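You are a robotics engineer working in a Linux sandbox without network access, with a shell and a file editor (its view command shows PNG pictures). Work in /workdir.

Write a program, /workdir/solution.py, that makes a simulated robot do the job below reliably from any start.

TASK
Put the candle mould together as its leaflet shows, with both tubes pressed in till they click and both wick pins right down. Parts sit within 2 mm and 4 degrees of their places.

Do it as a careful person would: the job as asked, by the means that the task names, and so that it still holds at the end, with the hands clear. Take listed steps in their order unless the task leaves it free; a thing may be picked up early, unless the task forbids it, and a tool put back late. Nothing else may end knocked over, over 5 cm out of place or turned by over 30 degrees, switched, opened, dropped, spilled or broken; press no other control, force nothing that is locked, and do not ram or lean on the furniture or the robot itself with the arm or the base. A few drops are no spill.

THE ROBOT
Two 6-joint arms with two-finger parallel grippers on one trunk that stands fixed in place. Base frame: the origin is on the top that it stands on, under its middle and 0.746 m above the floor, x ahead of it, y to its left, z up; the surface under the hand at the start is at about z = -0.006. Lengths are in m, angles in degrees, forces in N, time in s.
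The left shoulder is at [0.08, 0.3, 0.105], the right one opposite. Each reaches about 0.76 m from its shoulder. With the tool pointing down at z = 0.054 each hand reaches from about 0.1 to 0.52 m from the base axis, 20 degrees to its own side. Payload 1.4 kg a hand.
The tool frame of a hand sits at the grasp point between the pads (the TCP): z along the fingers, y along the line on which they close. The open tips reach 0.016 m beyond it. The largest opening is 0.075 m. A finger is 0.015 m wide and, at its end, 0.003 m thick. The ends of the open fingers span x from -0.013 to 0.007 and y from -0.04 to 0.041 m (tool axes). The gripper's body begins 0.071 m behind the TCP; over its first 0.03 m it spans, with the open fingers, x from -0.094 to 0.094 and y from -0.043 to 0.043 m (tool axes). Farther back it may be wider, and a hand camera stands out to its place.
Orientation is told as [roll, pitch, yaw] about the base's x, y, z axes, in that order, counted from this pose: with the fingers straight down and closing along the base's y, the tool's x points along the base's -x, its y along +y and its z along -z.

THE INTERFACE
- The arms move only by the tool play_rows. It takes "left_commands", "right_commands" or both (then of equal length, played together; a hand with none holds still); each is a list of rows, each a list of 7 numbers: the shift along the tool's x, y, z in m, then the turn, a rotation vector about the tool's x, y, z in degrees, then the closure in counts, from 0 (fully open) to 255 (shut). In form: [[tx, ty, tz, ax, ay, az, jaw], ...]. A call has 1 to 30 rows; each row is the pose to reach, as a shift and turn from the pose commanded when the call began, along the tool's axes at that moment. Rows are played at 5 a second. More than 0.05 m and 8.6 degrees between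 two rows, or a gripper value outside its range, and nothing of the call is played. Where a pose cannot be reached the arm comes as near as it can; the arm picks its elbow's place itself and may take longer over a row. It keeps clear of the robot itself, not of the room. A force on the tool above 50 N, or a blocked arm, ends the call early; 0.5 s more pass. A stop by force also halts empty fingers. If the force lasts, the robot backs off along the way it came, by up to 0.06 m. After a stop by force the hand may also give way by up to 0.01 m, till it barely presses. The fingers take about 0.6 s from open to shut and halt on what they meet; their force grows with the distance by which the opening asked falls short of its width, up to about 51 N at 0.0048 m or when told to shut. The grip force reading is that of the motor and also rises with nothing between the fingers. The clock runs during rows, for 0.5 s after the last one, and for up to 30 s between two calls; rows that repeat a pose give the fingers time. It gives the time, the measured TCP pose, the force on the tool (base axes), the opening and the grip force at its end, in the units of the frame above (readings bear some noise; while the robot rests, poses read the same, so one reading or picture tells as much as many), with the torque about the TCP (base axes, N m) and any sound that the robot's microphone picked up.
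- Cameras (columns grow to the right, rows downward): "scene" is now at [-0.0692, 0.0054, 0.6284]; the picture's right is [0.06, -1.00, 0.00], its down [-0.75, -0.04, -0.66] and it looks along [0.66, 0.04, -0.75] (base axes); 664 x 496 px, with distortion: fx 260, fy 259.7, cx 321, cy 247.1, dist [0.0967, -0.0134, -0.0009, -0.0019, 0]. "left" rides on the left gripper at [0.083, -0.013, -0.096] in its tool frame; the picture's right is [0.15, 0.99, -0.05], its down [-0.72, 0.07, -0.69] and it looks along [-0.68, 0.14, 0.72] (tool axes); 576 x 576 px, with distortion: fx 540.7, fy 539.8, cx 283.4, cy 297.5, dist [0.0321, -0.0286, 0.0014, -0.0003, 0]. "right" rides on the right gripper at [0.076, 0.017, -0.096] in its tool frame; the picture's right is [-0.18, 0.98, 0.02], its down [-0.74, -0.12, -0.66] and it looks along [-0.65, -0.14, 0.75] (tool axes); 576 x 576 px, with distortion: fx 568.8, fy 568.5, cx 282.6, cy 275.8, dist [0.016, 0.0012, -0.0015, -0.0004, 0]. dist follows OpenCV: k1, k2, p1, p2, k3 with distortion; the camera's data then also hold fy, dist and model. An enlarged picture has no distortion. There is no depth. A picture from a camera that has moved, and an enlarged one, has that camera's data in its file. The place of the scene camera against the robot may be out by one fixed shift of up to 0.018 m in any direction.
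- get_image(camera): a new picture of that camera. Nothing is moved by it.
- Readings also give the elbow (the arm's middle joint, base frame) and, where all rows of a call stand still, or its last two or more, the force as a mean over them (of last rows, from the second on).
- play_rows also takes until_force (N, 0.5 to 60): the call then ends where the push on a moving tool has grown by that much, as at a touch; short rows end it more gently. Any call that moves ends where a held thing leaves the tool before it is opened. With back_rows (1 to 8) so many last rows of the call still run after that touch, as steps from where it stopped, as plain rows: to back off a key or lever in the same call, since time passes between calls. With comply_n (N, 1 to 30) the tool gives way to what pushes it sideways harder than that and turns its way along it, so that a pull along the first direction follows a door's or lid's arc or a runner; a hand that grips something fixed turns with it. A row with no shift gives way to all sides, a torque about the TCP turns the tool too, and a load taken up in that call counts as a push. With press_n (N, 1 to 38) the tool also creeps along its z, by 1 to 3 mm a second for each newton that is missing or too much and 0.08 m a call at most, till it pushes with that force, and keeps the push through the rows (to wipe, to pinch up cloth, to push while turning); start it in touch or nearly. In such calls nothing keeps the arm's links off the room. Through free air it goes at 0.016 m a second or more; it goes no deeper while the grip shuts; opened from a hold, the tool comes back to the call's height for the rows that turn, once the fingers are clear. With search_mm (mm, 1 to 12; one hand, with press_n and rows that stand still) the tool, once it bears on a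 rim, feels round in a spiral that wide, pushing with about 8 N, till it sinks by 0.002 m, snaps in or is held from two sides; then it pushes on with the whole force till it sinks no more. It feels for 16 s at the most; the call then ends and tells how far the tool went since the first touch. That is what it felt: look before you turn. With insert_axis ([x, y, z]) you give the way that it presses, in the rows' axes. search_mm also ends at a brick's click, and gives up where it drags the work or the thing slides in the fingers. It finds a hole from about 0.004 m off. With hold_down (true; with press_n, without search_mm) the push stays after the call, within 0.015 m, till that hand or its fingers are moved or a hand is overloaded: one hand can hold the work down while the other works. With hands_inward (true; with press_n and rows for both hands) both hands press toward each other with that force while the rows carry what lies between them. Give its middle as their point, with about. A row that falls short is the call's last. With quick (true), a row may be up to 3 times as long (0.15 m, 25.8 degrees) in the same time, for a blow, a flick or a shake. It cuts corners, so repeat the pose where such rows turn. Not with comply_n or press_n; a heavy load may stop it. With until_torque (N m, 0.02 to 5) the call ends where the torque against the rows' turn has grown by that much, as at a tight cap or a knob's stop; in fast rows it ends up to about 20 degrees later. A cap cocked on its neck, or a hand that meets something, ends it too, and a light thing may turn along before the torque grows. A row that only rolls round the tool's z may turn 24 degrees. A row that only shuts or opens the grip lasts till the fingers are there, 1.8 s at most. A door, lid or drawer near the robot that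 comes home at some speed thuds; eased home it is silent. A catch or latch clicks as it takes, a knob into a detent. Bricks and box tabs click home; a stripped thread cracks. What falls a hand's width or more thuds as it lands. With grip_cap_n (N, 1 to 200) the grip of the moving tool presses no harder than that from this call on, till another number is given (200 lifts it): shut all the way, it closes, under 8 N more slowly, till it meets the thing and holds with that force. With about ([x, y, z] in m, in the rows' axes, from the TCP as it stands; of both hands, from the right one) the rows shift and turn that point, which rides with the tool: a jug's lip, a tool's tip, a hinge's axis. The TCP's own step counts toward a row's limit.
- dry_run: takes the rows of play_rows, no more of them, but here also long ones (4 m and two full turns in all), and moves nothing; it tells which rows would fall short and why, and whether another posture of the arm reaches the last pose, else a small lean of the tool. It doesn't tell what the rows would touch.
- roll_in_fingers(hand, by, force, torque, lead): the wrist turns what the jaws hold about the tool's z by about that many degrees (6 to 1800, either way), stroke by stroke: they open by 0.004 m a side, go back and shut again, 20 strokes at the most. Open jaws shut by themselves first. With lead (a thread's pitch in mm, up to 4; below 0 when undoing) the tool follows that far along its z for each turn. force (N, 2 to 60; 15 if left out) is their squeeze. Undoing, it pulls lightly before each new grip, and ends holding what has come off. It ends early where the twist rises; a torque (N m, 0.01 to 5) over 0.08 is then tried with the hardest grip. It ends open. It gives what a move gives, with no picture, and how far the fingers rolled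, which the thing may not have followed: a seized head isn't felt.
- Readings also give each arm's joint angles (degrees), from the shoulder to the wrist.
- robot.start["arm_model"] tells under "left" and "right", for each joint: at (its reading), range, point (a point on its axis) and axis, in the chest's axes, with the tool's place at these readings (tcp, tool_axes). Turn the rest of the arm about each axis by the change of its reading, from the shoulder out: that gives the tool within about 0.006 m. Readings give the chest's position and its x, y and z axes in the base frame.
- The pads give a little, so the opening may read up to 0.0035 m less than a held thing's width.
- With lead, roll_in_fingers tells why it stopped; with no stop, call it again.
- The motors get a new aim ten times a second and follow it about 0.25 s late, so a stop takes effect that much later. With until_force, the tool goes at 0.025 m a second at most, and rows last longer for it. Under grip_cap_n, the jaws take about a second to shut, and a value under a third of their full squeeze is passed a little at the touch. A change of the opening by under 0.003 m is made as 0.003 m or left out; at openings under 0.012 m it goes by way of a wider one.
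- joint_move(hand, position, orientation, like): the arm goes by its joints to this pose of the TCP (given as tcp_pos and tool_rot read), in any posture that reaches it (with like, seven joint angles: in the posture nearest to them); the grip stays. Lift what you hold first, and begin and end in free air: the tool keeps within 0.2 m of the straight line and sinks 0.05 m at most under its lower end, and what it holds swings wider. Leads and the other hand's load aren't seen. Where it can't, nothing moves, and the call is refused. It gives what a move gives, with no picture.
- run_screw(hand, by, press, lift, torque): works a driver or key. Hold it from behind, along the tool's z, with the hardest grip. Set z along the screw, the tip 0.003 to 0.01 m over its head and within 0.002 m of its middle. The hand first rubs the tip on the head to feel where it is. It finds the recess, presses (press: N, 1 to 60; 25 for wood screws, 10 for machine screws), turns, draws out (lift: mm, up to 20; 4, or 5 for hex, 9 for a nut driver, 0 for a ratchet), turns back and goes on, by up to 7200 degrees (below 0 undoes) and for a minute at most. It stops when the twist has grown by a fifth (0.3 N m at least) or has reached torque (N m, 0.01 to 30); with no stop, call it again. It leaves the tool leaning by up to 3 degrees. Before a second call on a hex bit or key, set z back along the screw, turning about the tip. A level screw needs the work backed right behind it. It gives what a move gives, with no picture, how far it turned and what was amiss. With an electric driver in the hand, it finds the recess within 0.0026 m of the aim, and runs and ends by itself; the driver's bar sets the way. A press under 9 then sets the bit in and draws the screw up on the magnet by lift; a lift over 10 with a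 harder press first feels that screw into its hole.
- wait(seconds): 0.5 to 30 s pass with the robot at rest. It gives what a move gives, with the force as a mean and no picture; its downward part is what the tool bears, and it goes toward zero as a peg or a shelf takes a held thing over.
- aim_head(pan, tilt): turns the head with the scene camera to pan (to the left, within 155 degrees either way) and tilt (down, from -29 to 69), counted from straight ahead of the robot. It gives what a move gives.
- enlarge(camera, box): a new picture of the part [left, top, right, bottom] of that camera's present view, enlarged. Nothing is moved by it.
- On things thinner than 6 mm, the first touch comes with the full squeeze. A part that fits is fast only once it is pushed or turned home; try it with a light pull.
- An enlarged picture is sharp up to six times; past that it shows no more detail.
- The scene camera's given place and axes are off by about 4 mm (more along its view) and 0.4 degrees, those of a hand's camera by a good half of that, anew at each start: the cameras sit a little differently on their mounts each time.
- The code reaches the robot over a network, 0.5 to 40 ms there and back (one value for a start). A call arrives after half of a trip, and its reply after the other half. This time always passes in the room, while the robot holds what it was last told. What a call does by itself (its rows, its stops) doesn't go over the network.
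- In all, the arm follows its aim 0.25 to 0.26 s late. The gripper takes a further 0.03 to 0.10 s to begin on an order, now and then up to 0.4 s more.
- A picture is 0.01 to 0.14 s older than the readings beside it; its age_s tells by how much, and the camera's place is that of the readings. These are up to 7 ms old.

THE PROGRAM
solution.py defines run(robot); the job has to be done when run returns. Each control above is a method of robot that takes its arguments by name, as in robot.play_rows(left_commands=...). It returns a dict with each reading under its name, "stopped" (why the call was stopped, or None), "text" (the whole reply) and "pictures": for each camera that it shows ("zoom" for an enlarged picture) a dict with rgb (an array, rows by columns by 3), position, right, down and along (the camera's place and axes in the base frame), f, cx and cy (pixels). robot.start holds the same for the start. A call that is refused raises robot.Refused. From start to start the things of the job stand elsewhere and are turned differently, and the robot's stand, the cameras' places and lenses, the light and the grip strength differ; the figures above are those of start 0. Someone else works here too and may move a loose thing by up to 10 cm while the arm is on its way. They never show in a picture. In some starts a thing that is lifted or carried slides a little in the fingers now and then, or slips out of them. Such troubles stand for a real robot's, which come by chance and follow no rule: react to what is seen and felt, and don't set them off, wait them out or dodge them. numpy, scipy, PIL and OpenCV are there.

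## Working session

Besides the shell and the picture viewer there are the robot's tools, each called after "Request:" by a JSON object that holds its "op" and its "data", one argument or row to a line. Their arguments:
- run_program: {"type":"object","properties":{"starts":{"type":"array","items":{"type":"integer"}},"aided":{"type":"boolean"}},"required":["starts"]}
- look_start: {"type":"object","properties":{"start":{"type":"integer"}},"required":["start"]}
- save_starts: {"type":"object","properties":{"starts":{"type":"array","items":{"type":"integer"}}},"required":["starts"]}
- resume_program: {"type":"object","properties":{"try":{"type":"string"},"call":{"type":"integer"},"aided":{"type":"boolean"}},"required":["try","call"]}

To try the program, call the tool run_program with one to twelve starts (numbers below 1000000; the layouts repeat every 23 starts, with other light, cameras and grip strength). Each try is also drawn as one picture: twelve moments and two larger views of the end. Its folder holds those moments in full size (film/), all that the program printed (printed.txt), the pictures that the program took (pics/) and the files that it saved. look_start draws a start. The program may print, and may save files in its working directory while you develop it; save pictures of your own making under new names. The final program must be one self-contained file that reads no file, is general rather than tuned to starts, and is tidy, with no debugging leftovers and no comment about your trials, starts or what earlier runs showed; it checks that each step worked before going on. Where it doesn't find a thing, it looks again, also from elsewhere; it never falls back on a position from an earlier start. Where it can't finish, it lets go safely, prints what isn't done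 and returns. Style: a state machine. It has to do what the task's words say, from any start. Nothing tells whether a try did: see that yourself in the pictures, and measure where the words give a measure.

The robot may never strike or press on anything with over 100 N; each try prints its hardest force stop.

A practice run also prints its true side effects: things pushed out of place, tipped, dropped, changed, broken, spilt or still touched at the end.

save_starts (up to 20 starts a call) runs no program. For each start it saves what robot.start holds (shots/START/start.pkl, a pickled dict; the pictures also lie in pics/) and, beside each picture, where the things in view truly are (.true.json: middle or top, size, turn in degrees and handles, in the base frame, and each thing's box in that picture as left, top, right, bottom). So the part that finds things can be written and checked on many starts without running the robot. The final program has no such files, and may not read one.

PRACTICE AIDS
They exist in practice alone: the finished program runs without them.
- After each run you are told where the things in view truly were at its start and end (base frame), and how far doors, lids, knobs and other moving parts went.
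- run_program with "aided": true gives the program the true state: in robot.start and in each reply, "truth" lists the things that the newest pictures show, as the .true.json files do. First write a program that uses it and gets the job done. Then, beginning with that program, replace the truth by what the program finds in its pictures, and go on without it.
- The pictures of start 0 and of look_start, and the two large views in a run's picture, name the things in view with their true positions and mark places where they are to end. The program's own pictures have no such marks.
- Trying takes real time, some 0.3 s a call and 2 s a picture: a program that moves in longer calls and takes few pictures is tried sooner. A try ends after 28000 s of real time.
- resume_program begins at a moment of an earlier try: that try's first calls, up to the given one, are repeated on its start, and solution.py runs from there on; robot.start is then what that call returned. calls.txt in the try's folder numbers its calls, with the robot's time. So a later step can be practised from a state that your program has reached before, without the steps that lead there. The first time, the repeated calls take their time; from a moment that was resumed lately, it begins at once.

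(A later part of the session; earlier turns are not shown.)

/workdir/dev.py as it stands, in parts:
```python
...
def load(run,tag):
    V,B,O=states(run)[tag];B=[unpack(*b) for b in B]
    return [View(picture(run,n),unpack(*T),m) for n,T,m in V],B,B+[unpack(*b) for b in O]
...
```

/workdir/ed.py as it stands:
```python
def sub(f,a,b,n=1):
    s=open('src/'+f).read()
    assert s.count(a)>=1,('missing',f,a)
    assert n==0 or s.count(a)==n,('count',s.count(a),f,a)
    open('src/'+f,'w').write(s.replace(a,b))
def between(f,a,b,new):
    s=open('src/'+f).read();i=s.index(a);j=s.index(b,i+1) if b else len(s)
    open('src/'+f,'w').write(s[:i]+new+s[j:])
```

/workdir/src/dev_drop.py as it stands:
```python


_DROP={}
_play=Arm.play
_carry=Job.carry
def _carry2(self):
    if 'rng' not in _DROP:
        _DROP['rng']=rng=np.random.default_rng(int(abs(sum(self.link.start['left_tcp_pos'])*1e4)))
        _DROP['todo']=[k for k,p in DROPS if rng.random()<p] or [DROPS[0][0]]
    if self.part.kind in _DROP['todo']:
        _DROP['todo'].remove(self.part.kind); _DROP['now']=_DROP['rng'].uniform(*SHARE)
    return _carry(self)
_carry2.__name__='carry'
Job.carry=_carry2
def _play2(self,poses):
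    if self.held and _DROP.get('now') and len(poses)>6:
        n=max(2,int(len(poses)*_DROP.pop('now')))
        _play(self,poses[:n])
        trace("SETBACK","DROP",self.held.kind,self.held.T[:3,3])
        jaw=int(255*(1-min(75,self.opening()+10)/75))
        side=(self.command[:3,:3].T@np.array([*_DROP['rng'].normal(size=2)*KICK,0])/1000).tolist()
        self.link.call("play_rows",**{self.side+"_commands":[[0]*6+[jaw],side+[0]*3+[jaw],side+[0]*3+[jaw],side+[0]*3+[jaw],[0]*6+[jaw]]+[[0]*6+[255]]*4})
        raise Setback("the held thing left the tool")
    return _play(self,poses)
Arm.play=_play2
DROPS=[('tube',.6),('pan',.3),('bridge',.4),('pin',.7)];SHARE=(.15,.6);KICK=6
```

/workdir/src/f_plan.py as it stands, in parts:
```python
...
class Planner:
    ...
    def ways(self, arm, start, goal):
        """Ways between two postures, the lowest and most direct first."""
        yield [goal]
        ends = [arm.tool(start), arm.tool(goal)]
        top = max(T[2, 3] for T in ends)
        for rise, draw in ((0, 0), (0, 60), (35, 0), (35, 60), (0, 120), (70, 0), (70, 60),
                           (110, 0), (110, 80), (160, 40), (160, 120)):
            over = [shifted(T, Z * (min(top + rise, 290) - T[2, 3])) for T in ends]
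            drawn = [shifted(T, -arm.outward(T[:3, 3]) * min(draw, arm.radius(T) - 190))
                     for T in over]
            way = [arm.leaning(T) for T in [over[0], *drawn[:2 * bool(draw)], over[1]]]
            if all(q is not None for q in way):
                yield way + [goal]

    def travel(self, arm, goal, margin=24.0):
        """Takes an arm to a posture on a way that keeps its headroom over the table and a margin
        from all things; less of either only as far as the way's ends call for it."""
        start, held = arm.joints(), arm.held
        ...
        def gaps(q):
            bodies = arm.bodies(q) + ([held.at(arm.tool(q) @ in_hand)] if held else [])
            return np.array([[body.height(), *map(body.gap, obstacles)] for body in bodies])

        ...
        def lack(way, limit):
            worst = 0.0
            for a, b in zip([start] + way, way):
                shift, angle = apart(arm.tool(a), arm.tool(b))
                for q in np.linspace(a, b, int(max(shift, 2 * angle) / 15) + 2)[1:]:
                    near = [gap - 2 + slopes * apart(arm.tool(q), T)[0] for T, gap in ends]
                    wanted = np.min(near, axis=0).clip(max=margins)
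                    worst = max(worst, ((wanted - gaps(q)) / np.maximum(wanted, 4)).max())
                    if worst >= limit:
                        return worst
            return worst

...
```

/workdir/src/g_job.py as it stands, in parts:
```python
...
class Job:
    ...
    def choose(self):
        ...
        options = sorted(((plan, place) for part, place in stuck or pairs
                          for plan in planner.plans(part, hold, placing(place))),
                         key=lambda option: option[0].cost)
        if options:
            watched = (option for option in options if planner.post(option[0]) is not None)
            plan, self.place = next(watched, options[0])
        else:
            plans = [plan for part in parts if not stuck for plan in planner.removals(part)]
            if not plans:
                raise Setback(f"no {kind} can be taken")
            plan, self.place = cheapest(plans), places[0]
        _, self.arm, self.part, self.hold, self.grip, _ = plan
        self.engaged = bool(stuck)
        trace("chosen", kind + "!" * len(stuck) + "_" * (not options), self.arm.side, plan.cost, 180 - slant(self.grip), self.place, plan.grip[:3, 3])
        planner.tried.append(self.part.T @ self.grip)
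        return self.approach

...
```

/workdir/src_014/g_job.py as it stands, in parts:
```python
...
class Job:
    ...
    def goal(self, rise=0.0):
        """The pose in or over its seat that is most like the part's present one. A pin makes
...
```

```bash
cd /workdir && export OMP_NUM_THREADS=1; V=1 python3 fall.py pin 11 11 | grep -v "^==\|^Setb" | cut -c1-200 | head -14; V=1 python3 fall.py pin 0 0 | grep -v "^Setb"| cut -c1-200 | sed -n 14,34p; python3 - <<'E'
import pickle;print(pickle.load(open('shots/0/start.pkl','rb'))['arm_model']['left']['range'])
E
```

```text
chosen pin_ right 10.548888670824912 90.00000000009 (34.0, 0, 14.5) [-12.5    0.    84.33]
travel right 3 -0.05 [54.19132084245575, 26.814752332156328] [ 33.39  21.94  94.75  67.37  89.99 -77.12]
rest 8.530565683931686 [ 316.9  -101.67    1.71] 86.79999999991307
travel right 3 -0.05 [23.72320741585086, 30.015695636942464] [ 40.91  13.37 108.67  63.31  81.01  71.3 ]
travel right 3 -0.05 [25.89651965225534, 59.055387205438706] [-40.28 -15.63  85.11  83.88  86.87   0.2 ]
chosen pin right 5.332468776802115 56.000000000149555 (34.0, 0, 14.5) [ -9.8    0.   126.22]
SETBACK the right arm has no clear way
chosen pin right 6.332468776802115 56.000000000149555 (34.0, 0, 14.5) [ -9.8    0.   126.22]
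SETBACK the right arm has no clear way
chosen pin right 9.332468776802115 56.000000000149555 (34.0, 0, 14.5) [ -9.8    0.   126.22]
SETBACK the right arm has no clear way
travel right 1 -0.05 [63.84160413540167, 59.055387205438706] [-40.28 -15.63  85.11  83.88  86.87   0.2 ]
FINAL ('tube', 0.0, 0.0, 0.0) ('tube', 0.0, 0.0, 0.0) ('pan', 0.0, 0.0, 0.0) ('bridge', 0.0, 0.0, 0.0) ('pin', 0.0, 2.4868995751603507e-14, 0.0)
Not done: 1 of 2 pin seats still to fill.
== choose
chosen pin left 4.042521865424792 56.000000000149555 (34.0, 0, 14.5) [ -9.8    0.   112.16]
== approach
travel left 1 0.17089017303060916 [91.58613919834801, 19.64808840561764] [ -1.96   0.47 134.32  62.18  65.32  53.35]
== grasp
== lift
== carry
SETBACK the left arm has no clear way
== recover
== survey
travel left 1 0.23254091753014572 [45.26575017883978, 92.59818791536168] [-40.07 -15.6   85.16  79.98  91.07  -0.72]
== carry
travel left 1 -0.04006166036217801 [92.59475059300627, 20.186186839714182] [ 30.31  -9.84 100.92  47.83  48.54 -38.94]
post [ 39.09   6.35  82.44  78.85  72.48 -58.71]
travel right 1 -0.05 [164.03328270131186, 43.72152437834698] [ 39.09   6.35  82.44  78.85  72.48 -58.71]
== align
== enter
== slide
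== press
== release
== inspect
[[-148.0, 173.0], [-88.0, 118.0], [0.0, 0.0], [2.0, 175.0], [-88.0, 88.0], [2.0, 178.0], [-118.0, 118.0]]
```

```bash
cd /workdir && export OMP_NUM_THREADS=1; cp src/f_plan.py /tmp/f.py; python3 - <<'E'
from ed import *
sub('f_plan.py','''                    if worst >= limit:
''','''                    if worst >= limit:
                        M=(wanted - gaps(q)) / np.maximum(wanted, 4);i,j=np.unravel_index(M.argmax(),M.shape);print('   LACK',len(way),i,(['table']+[o.kind for o in obstacles])[j],wanted[i,j].round(),gaps(q)[i,j].round(),q.round(),goal.round())
''')
E
V=1 python3 fall.py pin 11 11 | grep -B14 -m1 SETBACK | cut -c1-170;  V=1 python3 fall.py pin 0 0 | grep -B14 -m1 SETBACK | cut -c1-170; cp /tmp/f.py src/f_plan.py
```

```text
travel right 3 -0.05 [25.89651965225534, 59.055387205438706] [-40.28 -15.63  85.11  83.88  86.87   0.2 ]
== choose
chosen pin right 5.332468776802115 56.000000000149555 (34.0, 0, 14.5) [ -9.8    0.   126.22]
== approach
   LACK 1 0 bridge 24.0 5.0 [ 59.  14. 104.  71. 110. -52.] [ 82.  21. 108.  68. 115. -64.]
   LACK 3 1 mast 24.0 -0.0 [ 87.  -1.  86.  87. 127. -58.] [ 82.  21. 108.  68. 115. -64.]
   LACK 5 1 mast 24.0 -16.0 [ 91. -15. 100.  87. 132. -44.] [ 82.  21. 108.  68. 115. -64.]
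   LACK 3 1 mast 24.0 -3.0 [ 88.  -2.  85.  86. 129. -58.] [ 82.  21. 108.  68. 115. -64.]
   LACK 5 1 mast 24.0 5.0 [ 86. -17.  98.  87. 133. -41.] [ 82.  21. 108.  68. 115. -64.]
   LACK 3 1 mast 24.0 -3.0 [ 88.  -2.  85.  86. 129. -58.] [ 82.  21. 108.  68. 115. -64.]
   LACK 5 1 mast 24.0 5.0 [ 86. -17.  98.  87. 133. -41.] [ 82.  21. 108.  68. 115. -64.]
   LACK 3 1 mast 24.0 -3.0 [ 88.  -2.  85.  86. 129. -58.] [ 82.  21. 108.  68. 115. -64.]
   LACK 5 1 mast 24.0 -4.0 [ 88. -12.  94.  87. 132. -49.] [ 82.  21. 108.  68. 115. -64.]
Setback in approach: the right arm has no clear way
SETBACK the right arm has no clear way
   LACK 5 3 block 10.0 7.0 [ 41.  46.  56.  78. 113.  87.] [74. 43. 63. 59. 96. 13.]
travel right 5 0.15430041306885267 [9.516551696111012, 30.011990232373044] [73.54 43.03 63.35 58.54 95.59 13.46]
== survey
   LACK 1 0 pan 24.0 -5.0 [66. 39. 64. 61. 95. 13.] [-41. -16.  86.  83.  91.  -0.]
travel right 3 -0.05 [22.999545932746962, 164.0355618628088] [-40.67 -16.14  85.82  82.73  91.24  -0.09]
== choose
chosen pin left 4.042521865424792 56.000000000149555 (34.0, 0, 14.5) [ -9.8    0.   112.16]
== approach
travel left 1 0.17089017303060916 [91.58613919834801, 19.64808840561764] [ -1.96   0.47 134.32  62.18  65.32  53.35]
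== grasp
== lift
== carry
   LACK 1 0 bridge 24.0 7.0 [ 10.  -3. 122.  55.  59.  18.] [ 30. -10. 101.  48.  49. -39.]
Setback in carry: the left arm has no clear way
SETBACK the left arm has no clear way
```

```bash
cd /workdir && export OMP_NUM_THREADS=1; grep -c LACK src/f_plan.py; python3 - <<'E'
from ed import *
sub('f_plan.py','''                yield way + [goal]
''','''                yield way + [goal]
        for shoulder, elbow in ((5, 8), (5, 22), (18, 5), (15, 30)):
            bend = np.array([0, shoulder, elbow, 0, 0, 0])
            yield [(q - bend).clip(*arm.limits.T) for q in (start, goal)] + [goal]
''')
E
timeout 570 python3 fall.py pin 0 22 0 1 > v/fp.txt; grep -c " ok " v/fp.txt; grep -E "\[[^ri\]]|\[r[^e]|clear way" v/fp.txt | cut -c1-200;  timeout 300 python3 fall.py tube 0 22 0 1 > v/ft.txt; grep -c " ok " v/ft.txt; wc -l v/ft.txt; grep -E "FAIL|\(-[0-9]+, '|\[[^r]|\[r[^e]" v/ft.txt | cut -c1-200
```

```text
0
40
45
46 v/ft.txt
13 1 (132,222) 86 FAIL 6s 36  [ube can be taken] [] [] []
```

```bash
cd /workdir && python3 - <<'E'
from ed import *
sub('g_job.py','''            if not plans:
                raise''','''            if not plans:
                self.setbacks += 3
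                raise''')
sub('dev_drop.py',"DROPS=[('tube',.6),('pan',.3),('bridge',.4),('pin',.7)];SHARE=(.15,.6);KICK=6","DROPS=[('tube',.6),('pan',.3),('bridge',.4),('pin',1.1)];SHARE=(.15,.5);KICK=6")
E
./build.sh src/dev_drop.py
```

```text
(no output)
```

Request:
{"op": "run_program", "data": {
  "starts": [0,1,3,6,11,14]
}}

```text
start 0: the program ran to its end; ended at 760 s after 506 calls; force stops 0; side effects: none; picture: runs/021_start0/film.png
truly, at the start (base frame, m): candle mould foot middle [0.3, 0.073, 0.007], turned -85.0 degrees; copper pouring pan middle [0.413, 0.263, 0.005], turned -92.0 degrees; wooden wick bridge middle [0.364, -0.043, 0.003], turned 6.0 degrees; wick pin middle [0.387, 0.099, 0.056], turned -62.0 degrees; wick pin middle [0.409, 0.062, 0.056], turned -62.0 degrees; tin mould tube middle [0.295, 0.278, 0.032], turned -72.0 degrees; tin mould tube middle [0.196, 0.169, 0.032], turned -89.0 degrees; small wheel middle [0.397, -0.266, 0.034], turned -83.0 degrees; blue steel anchor middle [0.488, -0.253, 0.031], turned -83.0 degrees; peg board middle [0.378, -0.217, 0.01], turned -83.0 degrees; minute wheel middle [0.385, -0.166, 0.034], turned -83.0 degrees; great wheel middle [0.287, -0.228, 0.034], turned -83.0 degrees; clock back plate middle [0.384, -0.431, 0.058], turned -83.0 degrees; escape wheel middle [0.477, -0.157, 0.034], turned -83.0 degrees; candle mould leaflet middle [0.575, 0.206, 0.117], turned -79.0 degrees; wick pin block middle [0.399, 0.081, 0.013], turned 28.0 degrees
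truly, at the end (base frame, m): candle mould foot middle [0.3, 0.073, 0.007], turned -85.0 degrees; copper pouring pan middle [0.3, 0.073, 0.088], turned 95.0 degrees; wooden wick bridge middle [0.3, 0.072, 0.094], turned -85.0 degrees; wick pin middle [0.302, 0.041, 0.065], turned -117.0 degrees; wick pin middle [0.442, 0.141, -0.001], turned 67.0 degrees; tin mould tube middle [0.303, 0.041, 0.046], turned -54.0 degrees; tin mould tube middle [0.297, 0.105, 0.046], turned -128.0 degrees; clock back plate middle [0.384, -0.431, 0.058], turned -83.0 degrees; great wheel middle [0.287, -0.228, 0.034], turned -83.0 degrees; small wheel middle [0.397, -0.266, 0.034], turned -83.0 degrees; peg board middle [0.378, -0.217, 0.01], turned -83.0 degrees; clock dial middle [0.48, -0.603, 0.0], turned -70.0 degrees; minute wheel middle [0.385, -0.166, 0.034], turned -83.0 degrees; blue steel anchor middle [0.488, -0.253, 0.031], turned -83.0 degrees
Setback in carry: the held thing left the tool
Setback in carry: the left arm was stopped: stopped in row 7 (left hand): the held thing left the tool; the commanded pose is now the measured one
Setback in carry: the held thing left the tool
Setback in choose: no pin can be taken
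Setback in choose: no pin can be taken
Setback in choose: no pin can be taken
Setback in choose: no pin can be taken
Not done: 1 of 2 pin seats still to fill.

start 1: the program ran to its end; ended at 844 s after 1102 calls; force stops 0; side effects: mould tube on the floor; picture: runs/021_start1/film.png
truly, at the start (base frame, m): candle mould foot middle [0.269, 0.12, 0.01], turned -115.0 degrees; copper pouring pan middle [0.418, 0.293, 0.008], turned -85.0 degrees; wooden wick bridge middle [0.295, -0.034, 0.006], turned -6.0 degrees; wick pin middle [0.403, 0.124, 0.066], turned -49.0 degrees; wick pin middle [0.438, 0.084, 0.066], turned -49.0 degrees; tin mould tube middle [0.329, 0.242, 0.039], turned -89.0 degrees; tin mould tube middle [0.331, 0.348, 0.039], turned -78.0 degrees; small wheel middle [0.399, -0.24, 0.035], turned -83.0 degrees; blue steel anchor middle [0.489, -0.227, 0.033], turned -83.0 degrees; clock back plate middle [0.4, -0.396, 0.051], turned -83.0 degrees; peg board middle [0.38, -0.192, 0.012], turned -83.0 degrees; great wheel middle [0.29, -0.203, 0.035], turned -83.0 degrees; minute wheel middle [0.386, -0.141, 0.035], turned -83.0 degrees; escape wheel middle [0.477, -0.132, 0.035], turned -83.0 degrees; wick pin block middle [0.421, 0.106, 0.017], turned 41.0 degrees; clockwork leaflet middle [0.666, -0.364, 0.132], turned -83.0 degrees
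truly, at the end (base frame, m): candle mould foot middle [0.269, 0.12, 0.01], turned -115.0 degrees; copper pouring pan middle [0.42, 0.292, 0.008], turned -86.0 degrees; wooden wick bridge middle [0.295, -0.034, 0.006], turned -6.0 degrees; wick pin middle [0.403, 0.124, 0.066], turned -49.0 degrees; wick pin middle [0.438, 0.084, 0.066], turned -49.0 degrees; tin mould tube middle [0.284, 0.153, 0.054], turned -112.0 degrees; clock back plate middle [0.4, -0.396, 0.051], turned -83.0 degrees; small wheel middle [0.399, -0.24, 0.035], turned -83.0 degrees; great wheel middle [0.29, -0.203, 0.035], turned -83.0 degrees; clock dial middle [0.477, -0.568, 0.001], turned -113.0 degrees; peg board middle [0.38, -0.192, 0.012], turned -83.0 degrees; blue steel anchor middle [0.489, -0.227, 0.033], turned -83.0 degrees; minute wheel middle [0.386, -0.141, 0.035], turned -83.0 degrees; clock front plate middle [0.47, -0.725, 0.017], turned -83.0 degrees; plate rest middle [0.47, -0.725, 0.003], turned -83.0 degrees
Setback in grasp: the left hand doesn't see the tube
Setback in carry: the left arm was stopped: stopped in row 5 (left hand): the held thing left the tool; the commanded pose is now the measured one
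Setback in seek: no tube is in sight
Setback in seek: no tube is in sight
Setback in seek: no tube is in sight
Setback in seek: no tube is in sight
Not done: 1 of 2 tube seats still to fill.
Not done: 1 of 1 pan seats still to fill.
Not done: 1 of 1 bridge seats still to fill.
Not done: 2 of 2 pin seats still to fill.

start 3: the program ran to its end; ended at 764 s after 446 calls; force stops 0; side effects: mould bridge was dropped, not set down; picture: runs/021_start3/film.png
truly, at the start (base frame, m): candle mould foot middle [0.307, 0.062, 0.007], turned -86.0 degrees; copper pouring pan middle [0.438, 0.125, 0.006], turned -137.0 degrees; wooden wick bridge middle [0.251, -0.107, 0.004], turned -4.0 degrees; wick pin middle [0.439, -0.003, 0.058], turned -78.0 degrees; wick pin middle [0.445, -0.049, 0.058], turned -85.0 degrees; tin mould tube middle [0.198, 0.212, 0.034], turned -58.0 degrees; tin mould tube middle [0.314, 0.266, 0.034], turned -126.0 degrees; small wheel middle [0.368, -0.282, 0.03], turned -90.0 degrees; blue steel anchor middle [0.448, -0.28, 0.031], turned -90.0 degrees; peg board middle [0.356, -0.238, 0.009], turned -90.0 degrees; minute wheel middle [0.368, -0.194, 0.03], turned -90.0 degrees; escape wheel middle [0.449, -0.195, 0.03], turned -90.0 degrees; great wheel middle [0.276, -0.238, 0.03], turned -90.0 degrees; clock back plate middle [0.315, -0.45, 0.05], turned -85.0 degrees; clockwork leaflet middle [0.59, -0.477, 0.121], turned -93.0 degrees; wick pin block middle [0.443, -0.027, 0.014], turned 5.0 degrees
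truly, at the end (base frame, m): candle mould foot middle [0.307, 0.062, 0.007], turned -86.0 degrees; copper pouring pan middle [0.307, 0.062, 0.09], turned 94.0 degrees; wooden wick bridge middle [0.267, -0.054, 0.003], turned 19.0 degrees; wick pin middle [0.439, -0.003, 0.058], turned -78.0 degrees; wick pin middle [0.445, -0.049, 0.058], turned -85.0 degrees; tin mould tube middle [0.309, 0.03, 0.047], turned -93.0 degrees; tin mould tube middle [0.305, 0.095, 0.047], turned -133.0 degrees; clock back plate middle [0.315, -0.45, 0.05], turned -85.0 degrees; small wheel middle [0.368, -0.282, 0.03], turned -90.0 degrees; great wheel middle [0.276, -0.238, 0.03], turned -90.0 degrees; blue steel anchor middle [0.448, -0.28, 0.031], turned -90.0 degrees; peg board middle [0.356, -0.238, 0.009], turned -90.0 degrees; minute wheel middle [0.368, -0.194, 0.03], turned -90.0 degrees; clock dial middle [0.391, -0.672, 0.001], turned -56.0 degrees; clockwork leaflet middle [0.59, -0.477, 0.121], turned -93.0 degrees; escape wheel middle [0.449, -0.195, 0.03], turned -90.0 degrees
Setback in carry: the held thing left the tool
Setback in grasp: the right hand doesn't see the bridge
Setback in grasp: the left hand doesn't see the bridge
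Setback in grasp: the right hand doesn't see the bridge
Setback in grasp: the left hand doesn't see the bridge
Setback in grasp: the right hand doesn't see the bridge
Setback in grasp: the left hand doesn't see the bridge
Setback in grasp: the right hand doesn't see the bridge
Setback in grasp: the left hand doesn't see the bridge
Setback in grasp: the right hand doesn't see the bridge
Setback in grasp: the left hand doesn't see the bridge
Setback in grasp: the right hand doesn't see the bridge
Setback in grasp: the left hand doesn't see the bridge
Not done: 1 of 1 bridge seats still to fill.
Not done: 2 of 2 pin seats still to fill.

start 6: the program ran to its end; ended at 968 s after 607 calls; force stops 0; side effects: none; picture: runs/021_start6/film.png
truly, at the start (base frame, m): candle mould foot middle [0.258, 0.09, 0.012], turned -94.0 degrees; copper pouring pan middle [0.376, 0.187, 0.01], turned -101.0 degrees; wooden wick bridge middle [0.256, -0.073, 0.008], turned 17.0 degrees; wick pin middle [0.386, 0.043, 0.061], turned -75.0 degrees; wick pin middle [0.399, 0.002, 0.061], turned -75.0 degrees; tin mould tube middle [0.232, 0.198, 0.038], turned -92.0 degrees; tin mould tube middle [0.393, 0.31, 0.038], turned -62.0 degrees; blue steel anchor middle [0.393, -0.287, 0.035], turned -98.0 degrees; small wheel middle [0.313, -0.278, 0.035], turned -98.0 degrees; escape wheel middle [0.405, -0.202, 0.035], turned -98.0 degrees; minute wheel middle [0.325, -0.19, 0.035], turned -98.0 degrees; peg board middle [0.308, -0.232, 0.014], turned -98.0 degrees; great wheel middle [0.228, -0.222, 0.035], turned -98.0 degrees; clockwork leaflet middle [0.557, -0.441, 0.131], turned -92.0 degrees; clock back plate middle [0.288, -0.447, 0.057], turned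 -82.0 degrees; candle mould leaflet middle [0.568, 0.145, 0.131], turned -92.0 degrees
truly, at the end (base frame, m): candle mould foot middle [0.258, 0.09, 0.012], turned -94.0 degrees; copper pouring pan middle [0.258, 0.09, 0.092], turned -94.0 degrees; wooden wick bridge middle [0.258, 0.09, 0.099], turned -94.0 degrees; wick pin middle [0.256, 0.058, 0.07], turned -138.0 degrees; wick pin middle [0.401, 0.124, 0.004], turned 103.0 degrees; tin mould tube middle [0.256, 0.059, 0.051], turned -108.0 degrees; tin mould tube middle [0.26, 0.122, 0.051], turned -67.0 degrees; clock back plate middle [0.288, -0.447, 0.057], turned -82.0 degrees; small wheel middle [0.313, -0.278, 0.035], turned -98.0 degrees; clock dial middle [0.334, -0.608, 0.005], turned -114.0 degrees; blue steel anchor middle [0.393, -0.287, 0.035], turned -98.0 degrees; great wheel middle [0.228, -0.222, 0.035], turned -98.0 degrees; peg board middle [0.308, -0.232, 0.014], turned -98.0 degrees; minute wheel middle [0.325, -0.19, 0.035], turned -98.0 degrees; clockwork leaflet middle [0.557, -0.441, 0.131], turned -92.0 degrees; escape wheel middle [0.405, -0.202, 0.035], turned -98.0 degrees
Setback in carry: the held thing left the tool
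Setback in grasp: the left hand doesn't see the pin
Setback in grasp: the left hand doesn't see the pin
Setback in grasp: the left hand doesn't see the pin
Setback in grasp: the left hand doesn't see the pin
Setback in grasp: the left hand doesn't see the pin
Setback in grasp: the left hand doesn't see the pin
Setback in grasp: the left hand doesn't see the pin
Setback in grasp: the left hand doesn't see the pin
Setback in grasp: the left hand doesn't see the pin
Setback in grasp: the left hand doesn't see the pin
Setback in grasp: the left hand doesn't see the pin
Setback in grasp: the left hand doesn't see the pin
Setback in grasp: the left hand doesn't see the pin
Not done: 1 of 2 pin seats still to fill.

start 11: the program ran to its end; ended at 837 s after 957 calls; force stops 0; side effects: mould tube was dropped, not set down; picture: runs/021_start11/film.png
truly, at the start (base frame, m): candle mould foot middle [0.296, 0.094, 0.012], turned -99.0 degrees; copper pouring pan middle [0.423, 0.154, 0.01], turned -84.0 degrees; wooden wick bridge middle [0.243, -0.059, 0.008], turned -19.0 degrees; wick pin middle [0.444, -0.014, 0.069], turned -102.0 degrees; wick pin middle [0.435, -0.063, 0.069], turned -102.0 degrees; tin mould tube middle [0.281, 0.229, 0.042], turned -81.0 degrees; tin mould tube middle [0.346, 0.249, 0.042], turned -68.0 degrees; blue steel anchor middle [0.393, -0.321, 0.035], turned -99.0 degrees; escape wheel middle [0.407, -0.237, 0.033], turned -99.0 degrees; small wheel middle [0.314, -0.31, 0.033], turned -99.0 degrees; minute wheel middle [0.328, -0.223, 0.033], turned -99.0 degrees; peg board middle [0.309, -0.265, 0.013], turned -99.0 degrees; great wheel middle [0.23, -0.252, 0.033], turned -99.0 degrees; clock back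 plate middle [0.297, -0.476, 0.055], turned -89.0 degrees; clockwork leaflet middle [0.537, -0.509, 0.129], turned -99.0 degrees; wick pin block middle [0.44, -0.039, 0.02], turned -13.0 degrees
truly, at the end (base frame, m): candle mould foot middle [0.296, 0.094, 0.012], turned -100.0 degrees; copper pouring pan middle [0.425, 0.154, 0.01], turned -86.0 degrees; wooden wick bridge middle [0.243, -0.059, 0.008], turned -19.0 degrees; wick pin middle [0.444, -0.014, 0.069], turned -102.0 degrees; wick pin middle [0.435, -0.063, 0.069], turned -102.0 degrees; tin mould tube middle [0.302, 0.13, 0.057], turned -90.0 degrees; tin mould tube middle [0.381, 0.205, 0.038], turned -80.0 degrees; clock back plate middle [0.297, -0.476, 0.055], turned -89.0 degrees; small wheel middle [0.314, -0.31, 0.033], turned -99.0 degrees; blue steel anchor middle [0.393, -0.321, 0.035], turned -99.0 degrees; great wheel middle [0.23, -0.252, 0.033], turned -99.0 degrees; peg board middle [0.309, -0.265, 0.013], turned -99.0 degrees; minute wheel middle [0.328, -0.223, 0.033], turned -99.0 degrees; clockwork leaflet middle [0.537, -0.509, 0.129], turned -99.0 degrees; escape wheel middle [0.407, -0.237, 0.033], turned -99.0 degrees; clock dial middle [0.318, -0.689, 0.004], turned -106.0 degrees
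Setback in carry: the held thing left the tool
Setback in seek: no tube is in sight
Setback in seek: no tube is in sight
Setback in choose: no tube can be taken
Setback in seek: no tube is in sight
Not done: 1 of 2 tube seats still to fill.
Not done: 1 of 1 pan seats still to fill.
Not done: 1 of 1 bridge seats still to fill.
Not done: 2 of 2 pin seats still to fill.

start 14: the program ran to its end; ended at 854 s after 422 calls; force stops 0; side effects: mould bridge was dropped, not set down; picture: runs/021_start14/film.png
truly, at the start (base frame, m): candle mould foot middle [0.261, 0.03, 0.011], turned -94.0 degrees; copper pouring pan middle [0.424, 0.122, 0.009], turned -97.0 degrees; wooden wick bridge middle [0.164, -0.124, 0.007], turned 25.0 degrees; wick pin middle [0.418, -0.013, 0.06], turned -110.0 degrees; wick pin middle [0.402, -0.057, 0.06], turned -110.0 degrees; tin mould tube middle [0.24, 0.182, 0.036], turned -70.0 degrees; tin mould tube middle [0.299, 0.187, 0.036], turned -101.0 degrees; escape wheel middle [0.374, -0.273, 0.037], turned -101.0 degrees; blue steel anchor middle [0.356, -0.364, 0.036], turned -101.0 degrees; minute wheel middle [0.287, -0.255, 0.037], turned -101.0 degrees; small wheel middle [0.27, -0.35, 0.037], turned -101.0 degrees; peg board middle [0.266, -0.3, 0.014], turned -101.0 degrees; great wheel middle [0.18, -0.284, 0.037], turned -101.0 degrees; clockwork leaflet middle [0.487, -0.554, 0.122], turned -99.0 degrees; wick pin block middle [0.412, -0.034, 0.017], turned -20.0 degrees; clock back plate middle [0.232, -0.509, 0.06], turned -110.0 degrees
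truly, at the end (base frame, m): candle mould foot middle [0.261, 0.03, 0.011], turned -94.0 degrees; copper pouring pan middle [0.261, 0.03, 0.091], turned -94.0 degrees; wooden wick bridge middle [0.166, -0.15, 0.006], turned -5.0 degrees; wick pin middle [0.418, -0.013, 0.06], turned -110.0 degrees; wick pin middle [0.402, -0.057, 0.06], turned -110.0 degrees; tin mould tube middle [0.259, -0.001, 0.049], turned -105.0 degrees; tin mould tube middle [0.264, 0.062, 0.049], turned -117.0 degrees; small wheel middle [0.27, -0.35, 0.037], turned -101.0 degrees; clock back plate middle [0.232, -0.509, 0.06], turned -110.0 degrees; blue steel anchor middle [0.356, -0.364, 0.036], turned -101.0 degrees; great wheel middle [0.18, -0.284, 0.037], turned -101.0 degrees; peg board middle [0.266, -0.3, 0.014], turned -101.0 degrees; minute wheel middle [0.287, -0.255, 0.037], turned -101.0 degrees; escape wheel middle [0.374, -0.273, 0.037], turned -101.0 degrees; clockwork leaflet middle [0.487, -0.554, 0.122], turned -99.0 degrees; clock dial middle [0.252, -0.707, 0.004], turned -79.0 degrees
Setback in carry: the held thing left the tool
Setback in grasp: the left hand doesn't see the bridge
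Setback in grasp: the left hand doesn't see the bridge
Setback in grasp: the left hand doesn't see the bridge
Setback in grasp: the left hand doesn't see the bridge
Setback in grasp: the left hand doesn't see the bridge
Setback in grasp: the left hand doesn't see the bridge
Setback in grasp: the left hand doesn't see the bridge
Setback in grasp: the left hand doesn't see the bridge
Setback in grasp: the left hand doesn't see the bridge
Setback in grasp: the left hand doesn't see the bridge
Setback in grasp: the left hand doesn't see the bridge
Setback in grasp: the left hand doesn't see the bridge
Not done: 1 of 1 bridge seats still to fill.
Not done: 2 of 2 pin seats still to fill.
```

```bash
cd /workdir; for n in 3 14; do grep -A14 "DROP" runs/021_start$n/trace.txt | grep "confirm bridge" | cut -c1-120; grep -A30 DROP runs/021_start$n/trace.txt | grep -m2 sight | cut -c1-100; done; grep -B4 -m2 "doesn't see the pin" runs/021_start6/trace.txt | cut -c1-120; grep -m3 "chosen pin" runs/021_start6/trace.txt | cut -c1-100; grep -B3 -m1 "no tube can" runs/021_start11/trace.txt | cut -c1-140;  grep -B3 -m1 "no pin can" runs/021_start0/trace.txt | cut -c1-140; grep -B3 -m1 "row 7" runs/021_start0/trace.txt | cut -c1-100
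```

```text
 251  435 confirm bridge 0.40 [267.59 -51.76  -0.  ] 0.00 [0.4] [334] <094>
 252  436 confirm bridge 0.78 [399.34  73.8   -0.  ] 0.00 [0.78] [117] <095>
 256  446 sight 0.25 0 [13.09 0.24] <096>
 231  410 confirm bridge 0.49 [ 166.4  -140.81   -0.01] 0.00 [0.49] [332] <086>
 232  410 confirm bridge 0.76 [341.9   35.32  -0.  ] 0.00 [0.76] [120] <087>
 236  429 sight 0.09 0 [12.03 2.03] <088>
 428  798 travel left 3 -0.05 [125.57 19.63] [  1.55   9.03 122.49  46.53  60.02  98.75]
 430  801       arrived [-0.16  0.17  0.03 -0.14 -0.29 -0.03] [ 0.27  0.33  0.25 -0.08  0.5   0.23]
 430  801 == grasp
 431  802 sight 0.09 0 [9.15 0.86] <146>
 431  802 SETBACK the left hand doesn't see the pin
--
 442  817 travel left 3 -0.05 [123.65 19.64] [  1.55   9.09 122.41  46.6   60.03  98.66]
 444  821       arrived [-0.2  -0.04 -0.08  0.12 -0.17 -0.39] [ 0.31  0.54  0.36 -0.34  0.39  0.59]
 444  821 == grasp
 445  822 sight 0.08 0 [8.52 1.68] <150>
 445  822 SETBACK the left hand doesn't see the pin
 282  529 chosen pin left 4.63 26.00 [-34.00 0 14.50] [ -2.46   2.46 112.93]
 324  583 chosen pin left 4.23 26.00 [-34.00 0 14.50] [ -3.02   1.74 112.93]
 427  796 chosen pin left 4.89 56.00 [34.00 0 14.50] [ -9.8    0.   111.33]
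 711  794 travel right 3 -0.05 [44.62 137.49] [-39.8  -15.79  84.96  80.87  88.76   2.56]
 713  799       arrived [-0.07 -0.16  0.19 -0.54  0.12 -0.04] [ 0.07  0.16 -0.2   0.55 -0.12  0.04]
 713  799 == choose
 713  802 SETBACK no tube can be taken
 492  875 confirm pin 0.72 [397.27 122.4    0.9 ] 87.01 [0.72] [31] <190>
 492  875    least 0.56
 492  875 == choose
 492  877 SETBACK no pin can be taken
 264  435       glance bridge 0.91 332
 264  435 == carry
 264  436 travel left 3 -0.05 [18.67 19.96] [ 46.62  21.76  79.01  80.85  88.51 -36.92]
 265  437   !! play_rows stopped in row 7 (left hand): the held thing left the tool; the commanded p
```

```bash
cd /workdir && sed -n 20,40p dev.py; grep "confirm tube" runs/021_start11/trace.txt | awk '$5>0.5' | tail -2 | cut -c1-120; grep -B8 -m3 "chosen pin" runs/021_start6/trace.txt | tail -9 | cut -c1-120; python3 dev.py 021_start3 094 095; cp v/a.jpg v/1.jpg; python3 dev.py 021_start14 086; cp v/a.jpg v/2.jpg; python3 dev.py 021_start6 145 146f; cp v/a.jpg v/3.jpg;  python3 dev.py 021_start0 190; cp v/a.jpg v/4.jpg; python3 - <<'E'
import cv2,numpy as np
I=[cv2.imread(f'v/{i}.jpg') for i in (1,2,3,4)];print([i.shape for i in I])
a=np.hstack([I[0][:,:1040],I[1][:,:520]]);b=np.hstack([I[2][:,:1040],I[3][:,:520]]);cv2.imwrite('v/a.jpg',np.vstack([a,b]))
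E
```

```text
    ims=[]
    for t in sys.argv[2:]:
        V,B,O=load(sys.argv[1],int(t.rstrip('fp')));ims+=[draw(v,B[-1:] if t[-1]=='p' else B,O,text=t,crop=t[-1]!='f') for v in V]
    sheet(ims,'v/a.jpg',min(3,len(ims)),520,460)
  77  137 confirm tube 0.85 [278.85 231.05   0.06] 0.02 [0.85] [220] <033>
 711  794 confirm tube 0.52 [467.27 -14.84  20.28] 88.87 [0.52] [37] <521>
 424  792    least 0.00
 425  793 confirm pin 0.00 [343.9  172.5    1.49] 86.80 [0.] [0] <143>
 425  793    least 0.00
 426  793 confirm pin 0.68 [358.84 144.6    1.61] 86.73 [0.68] [102] <144>
 426  793    least 0.35
 427  794 confirm pin 0.56 [354.9   61.49   1.37] 86.83 [0.56] [14] <145>
 427  794    least 0.43
 427  794 == choose
 427  796 chosen pin left 4.89 56.00 [34.00 0 14.50] [ -9.8    0.   111.33]
[(460, 1040, 3), (460, 520, 3), (460, 1040, 3), (460, 520, 3)]
```

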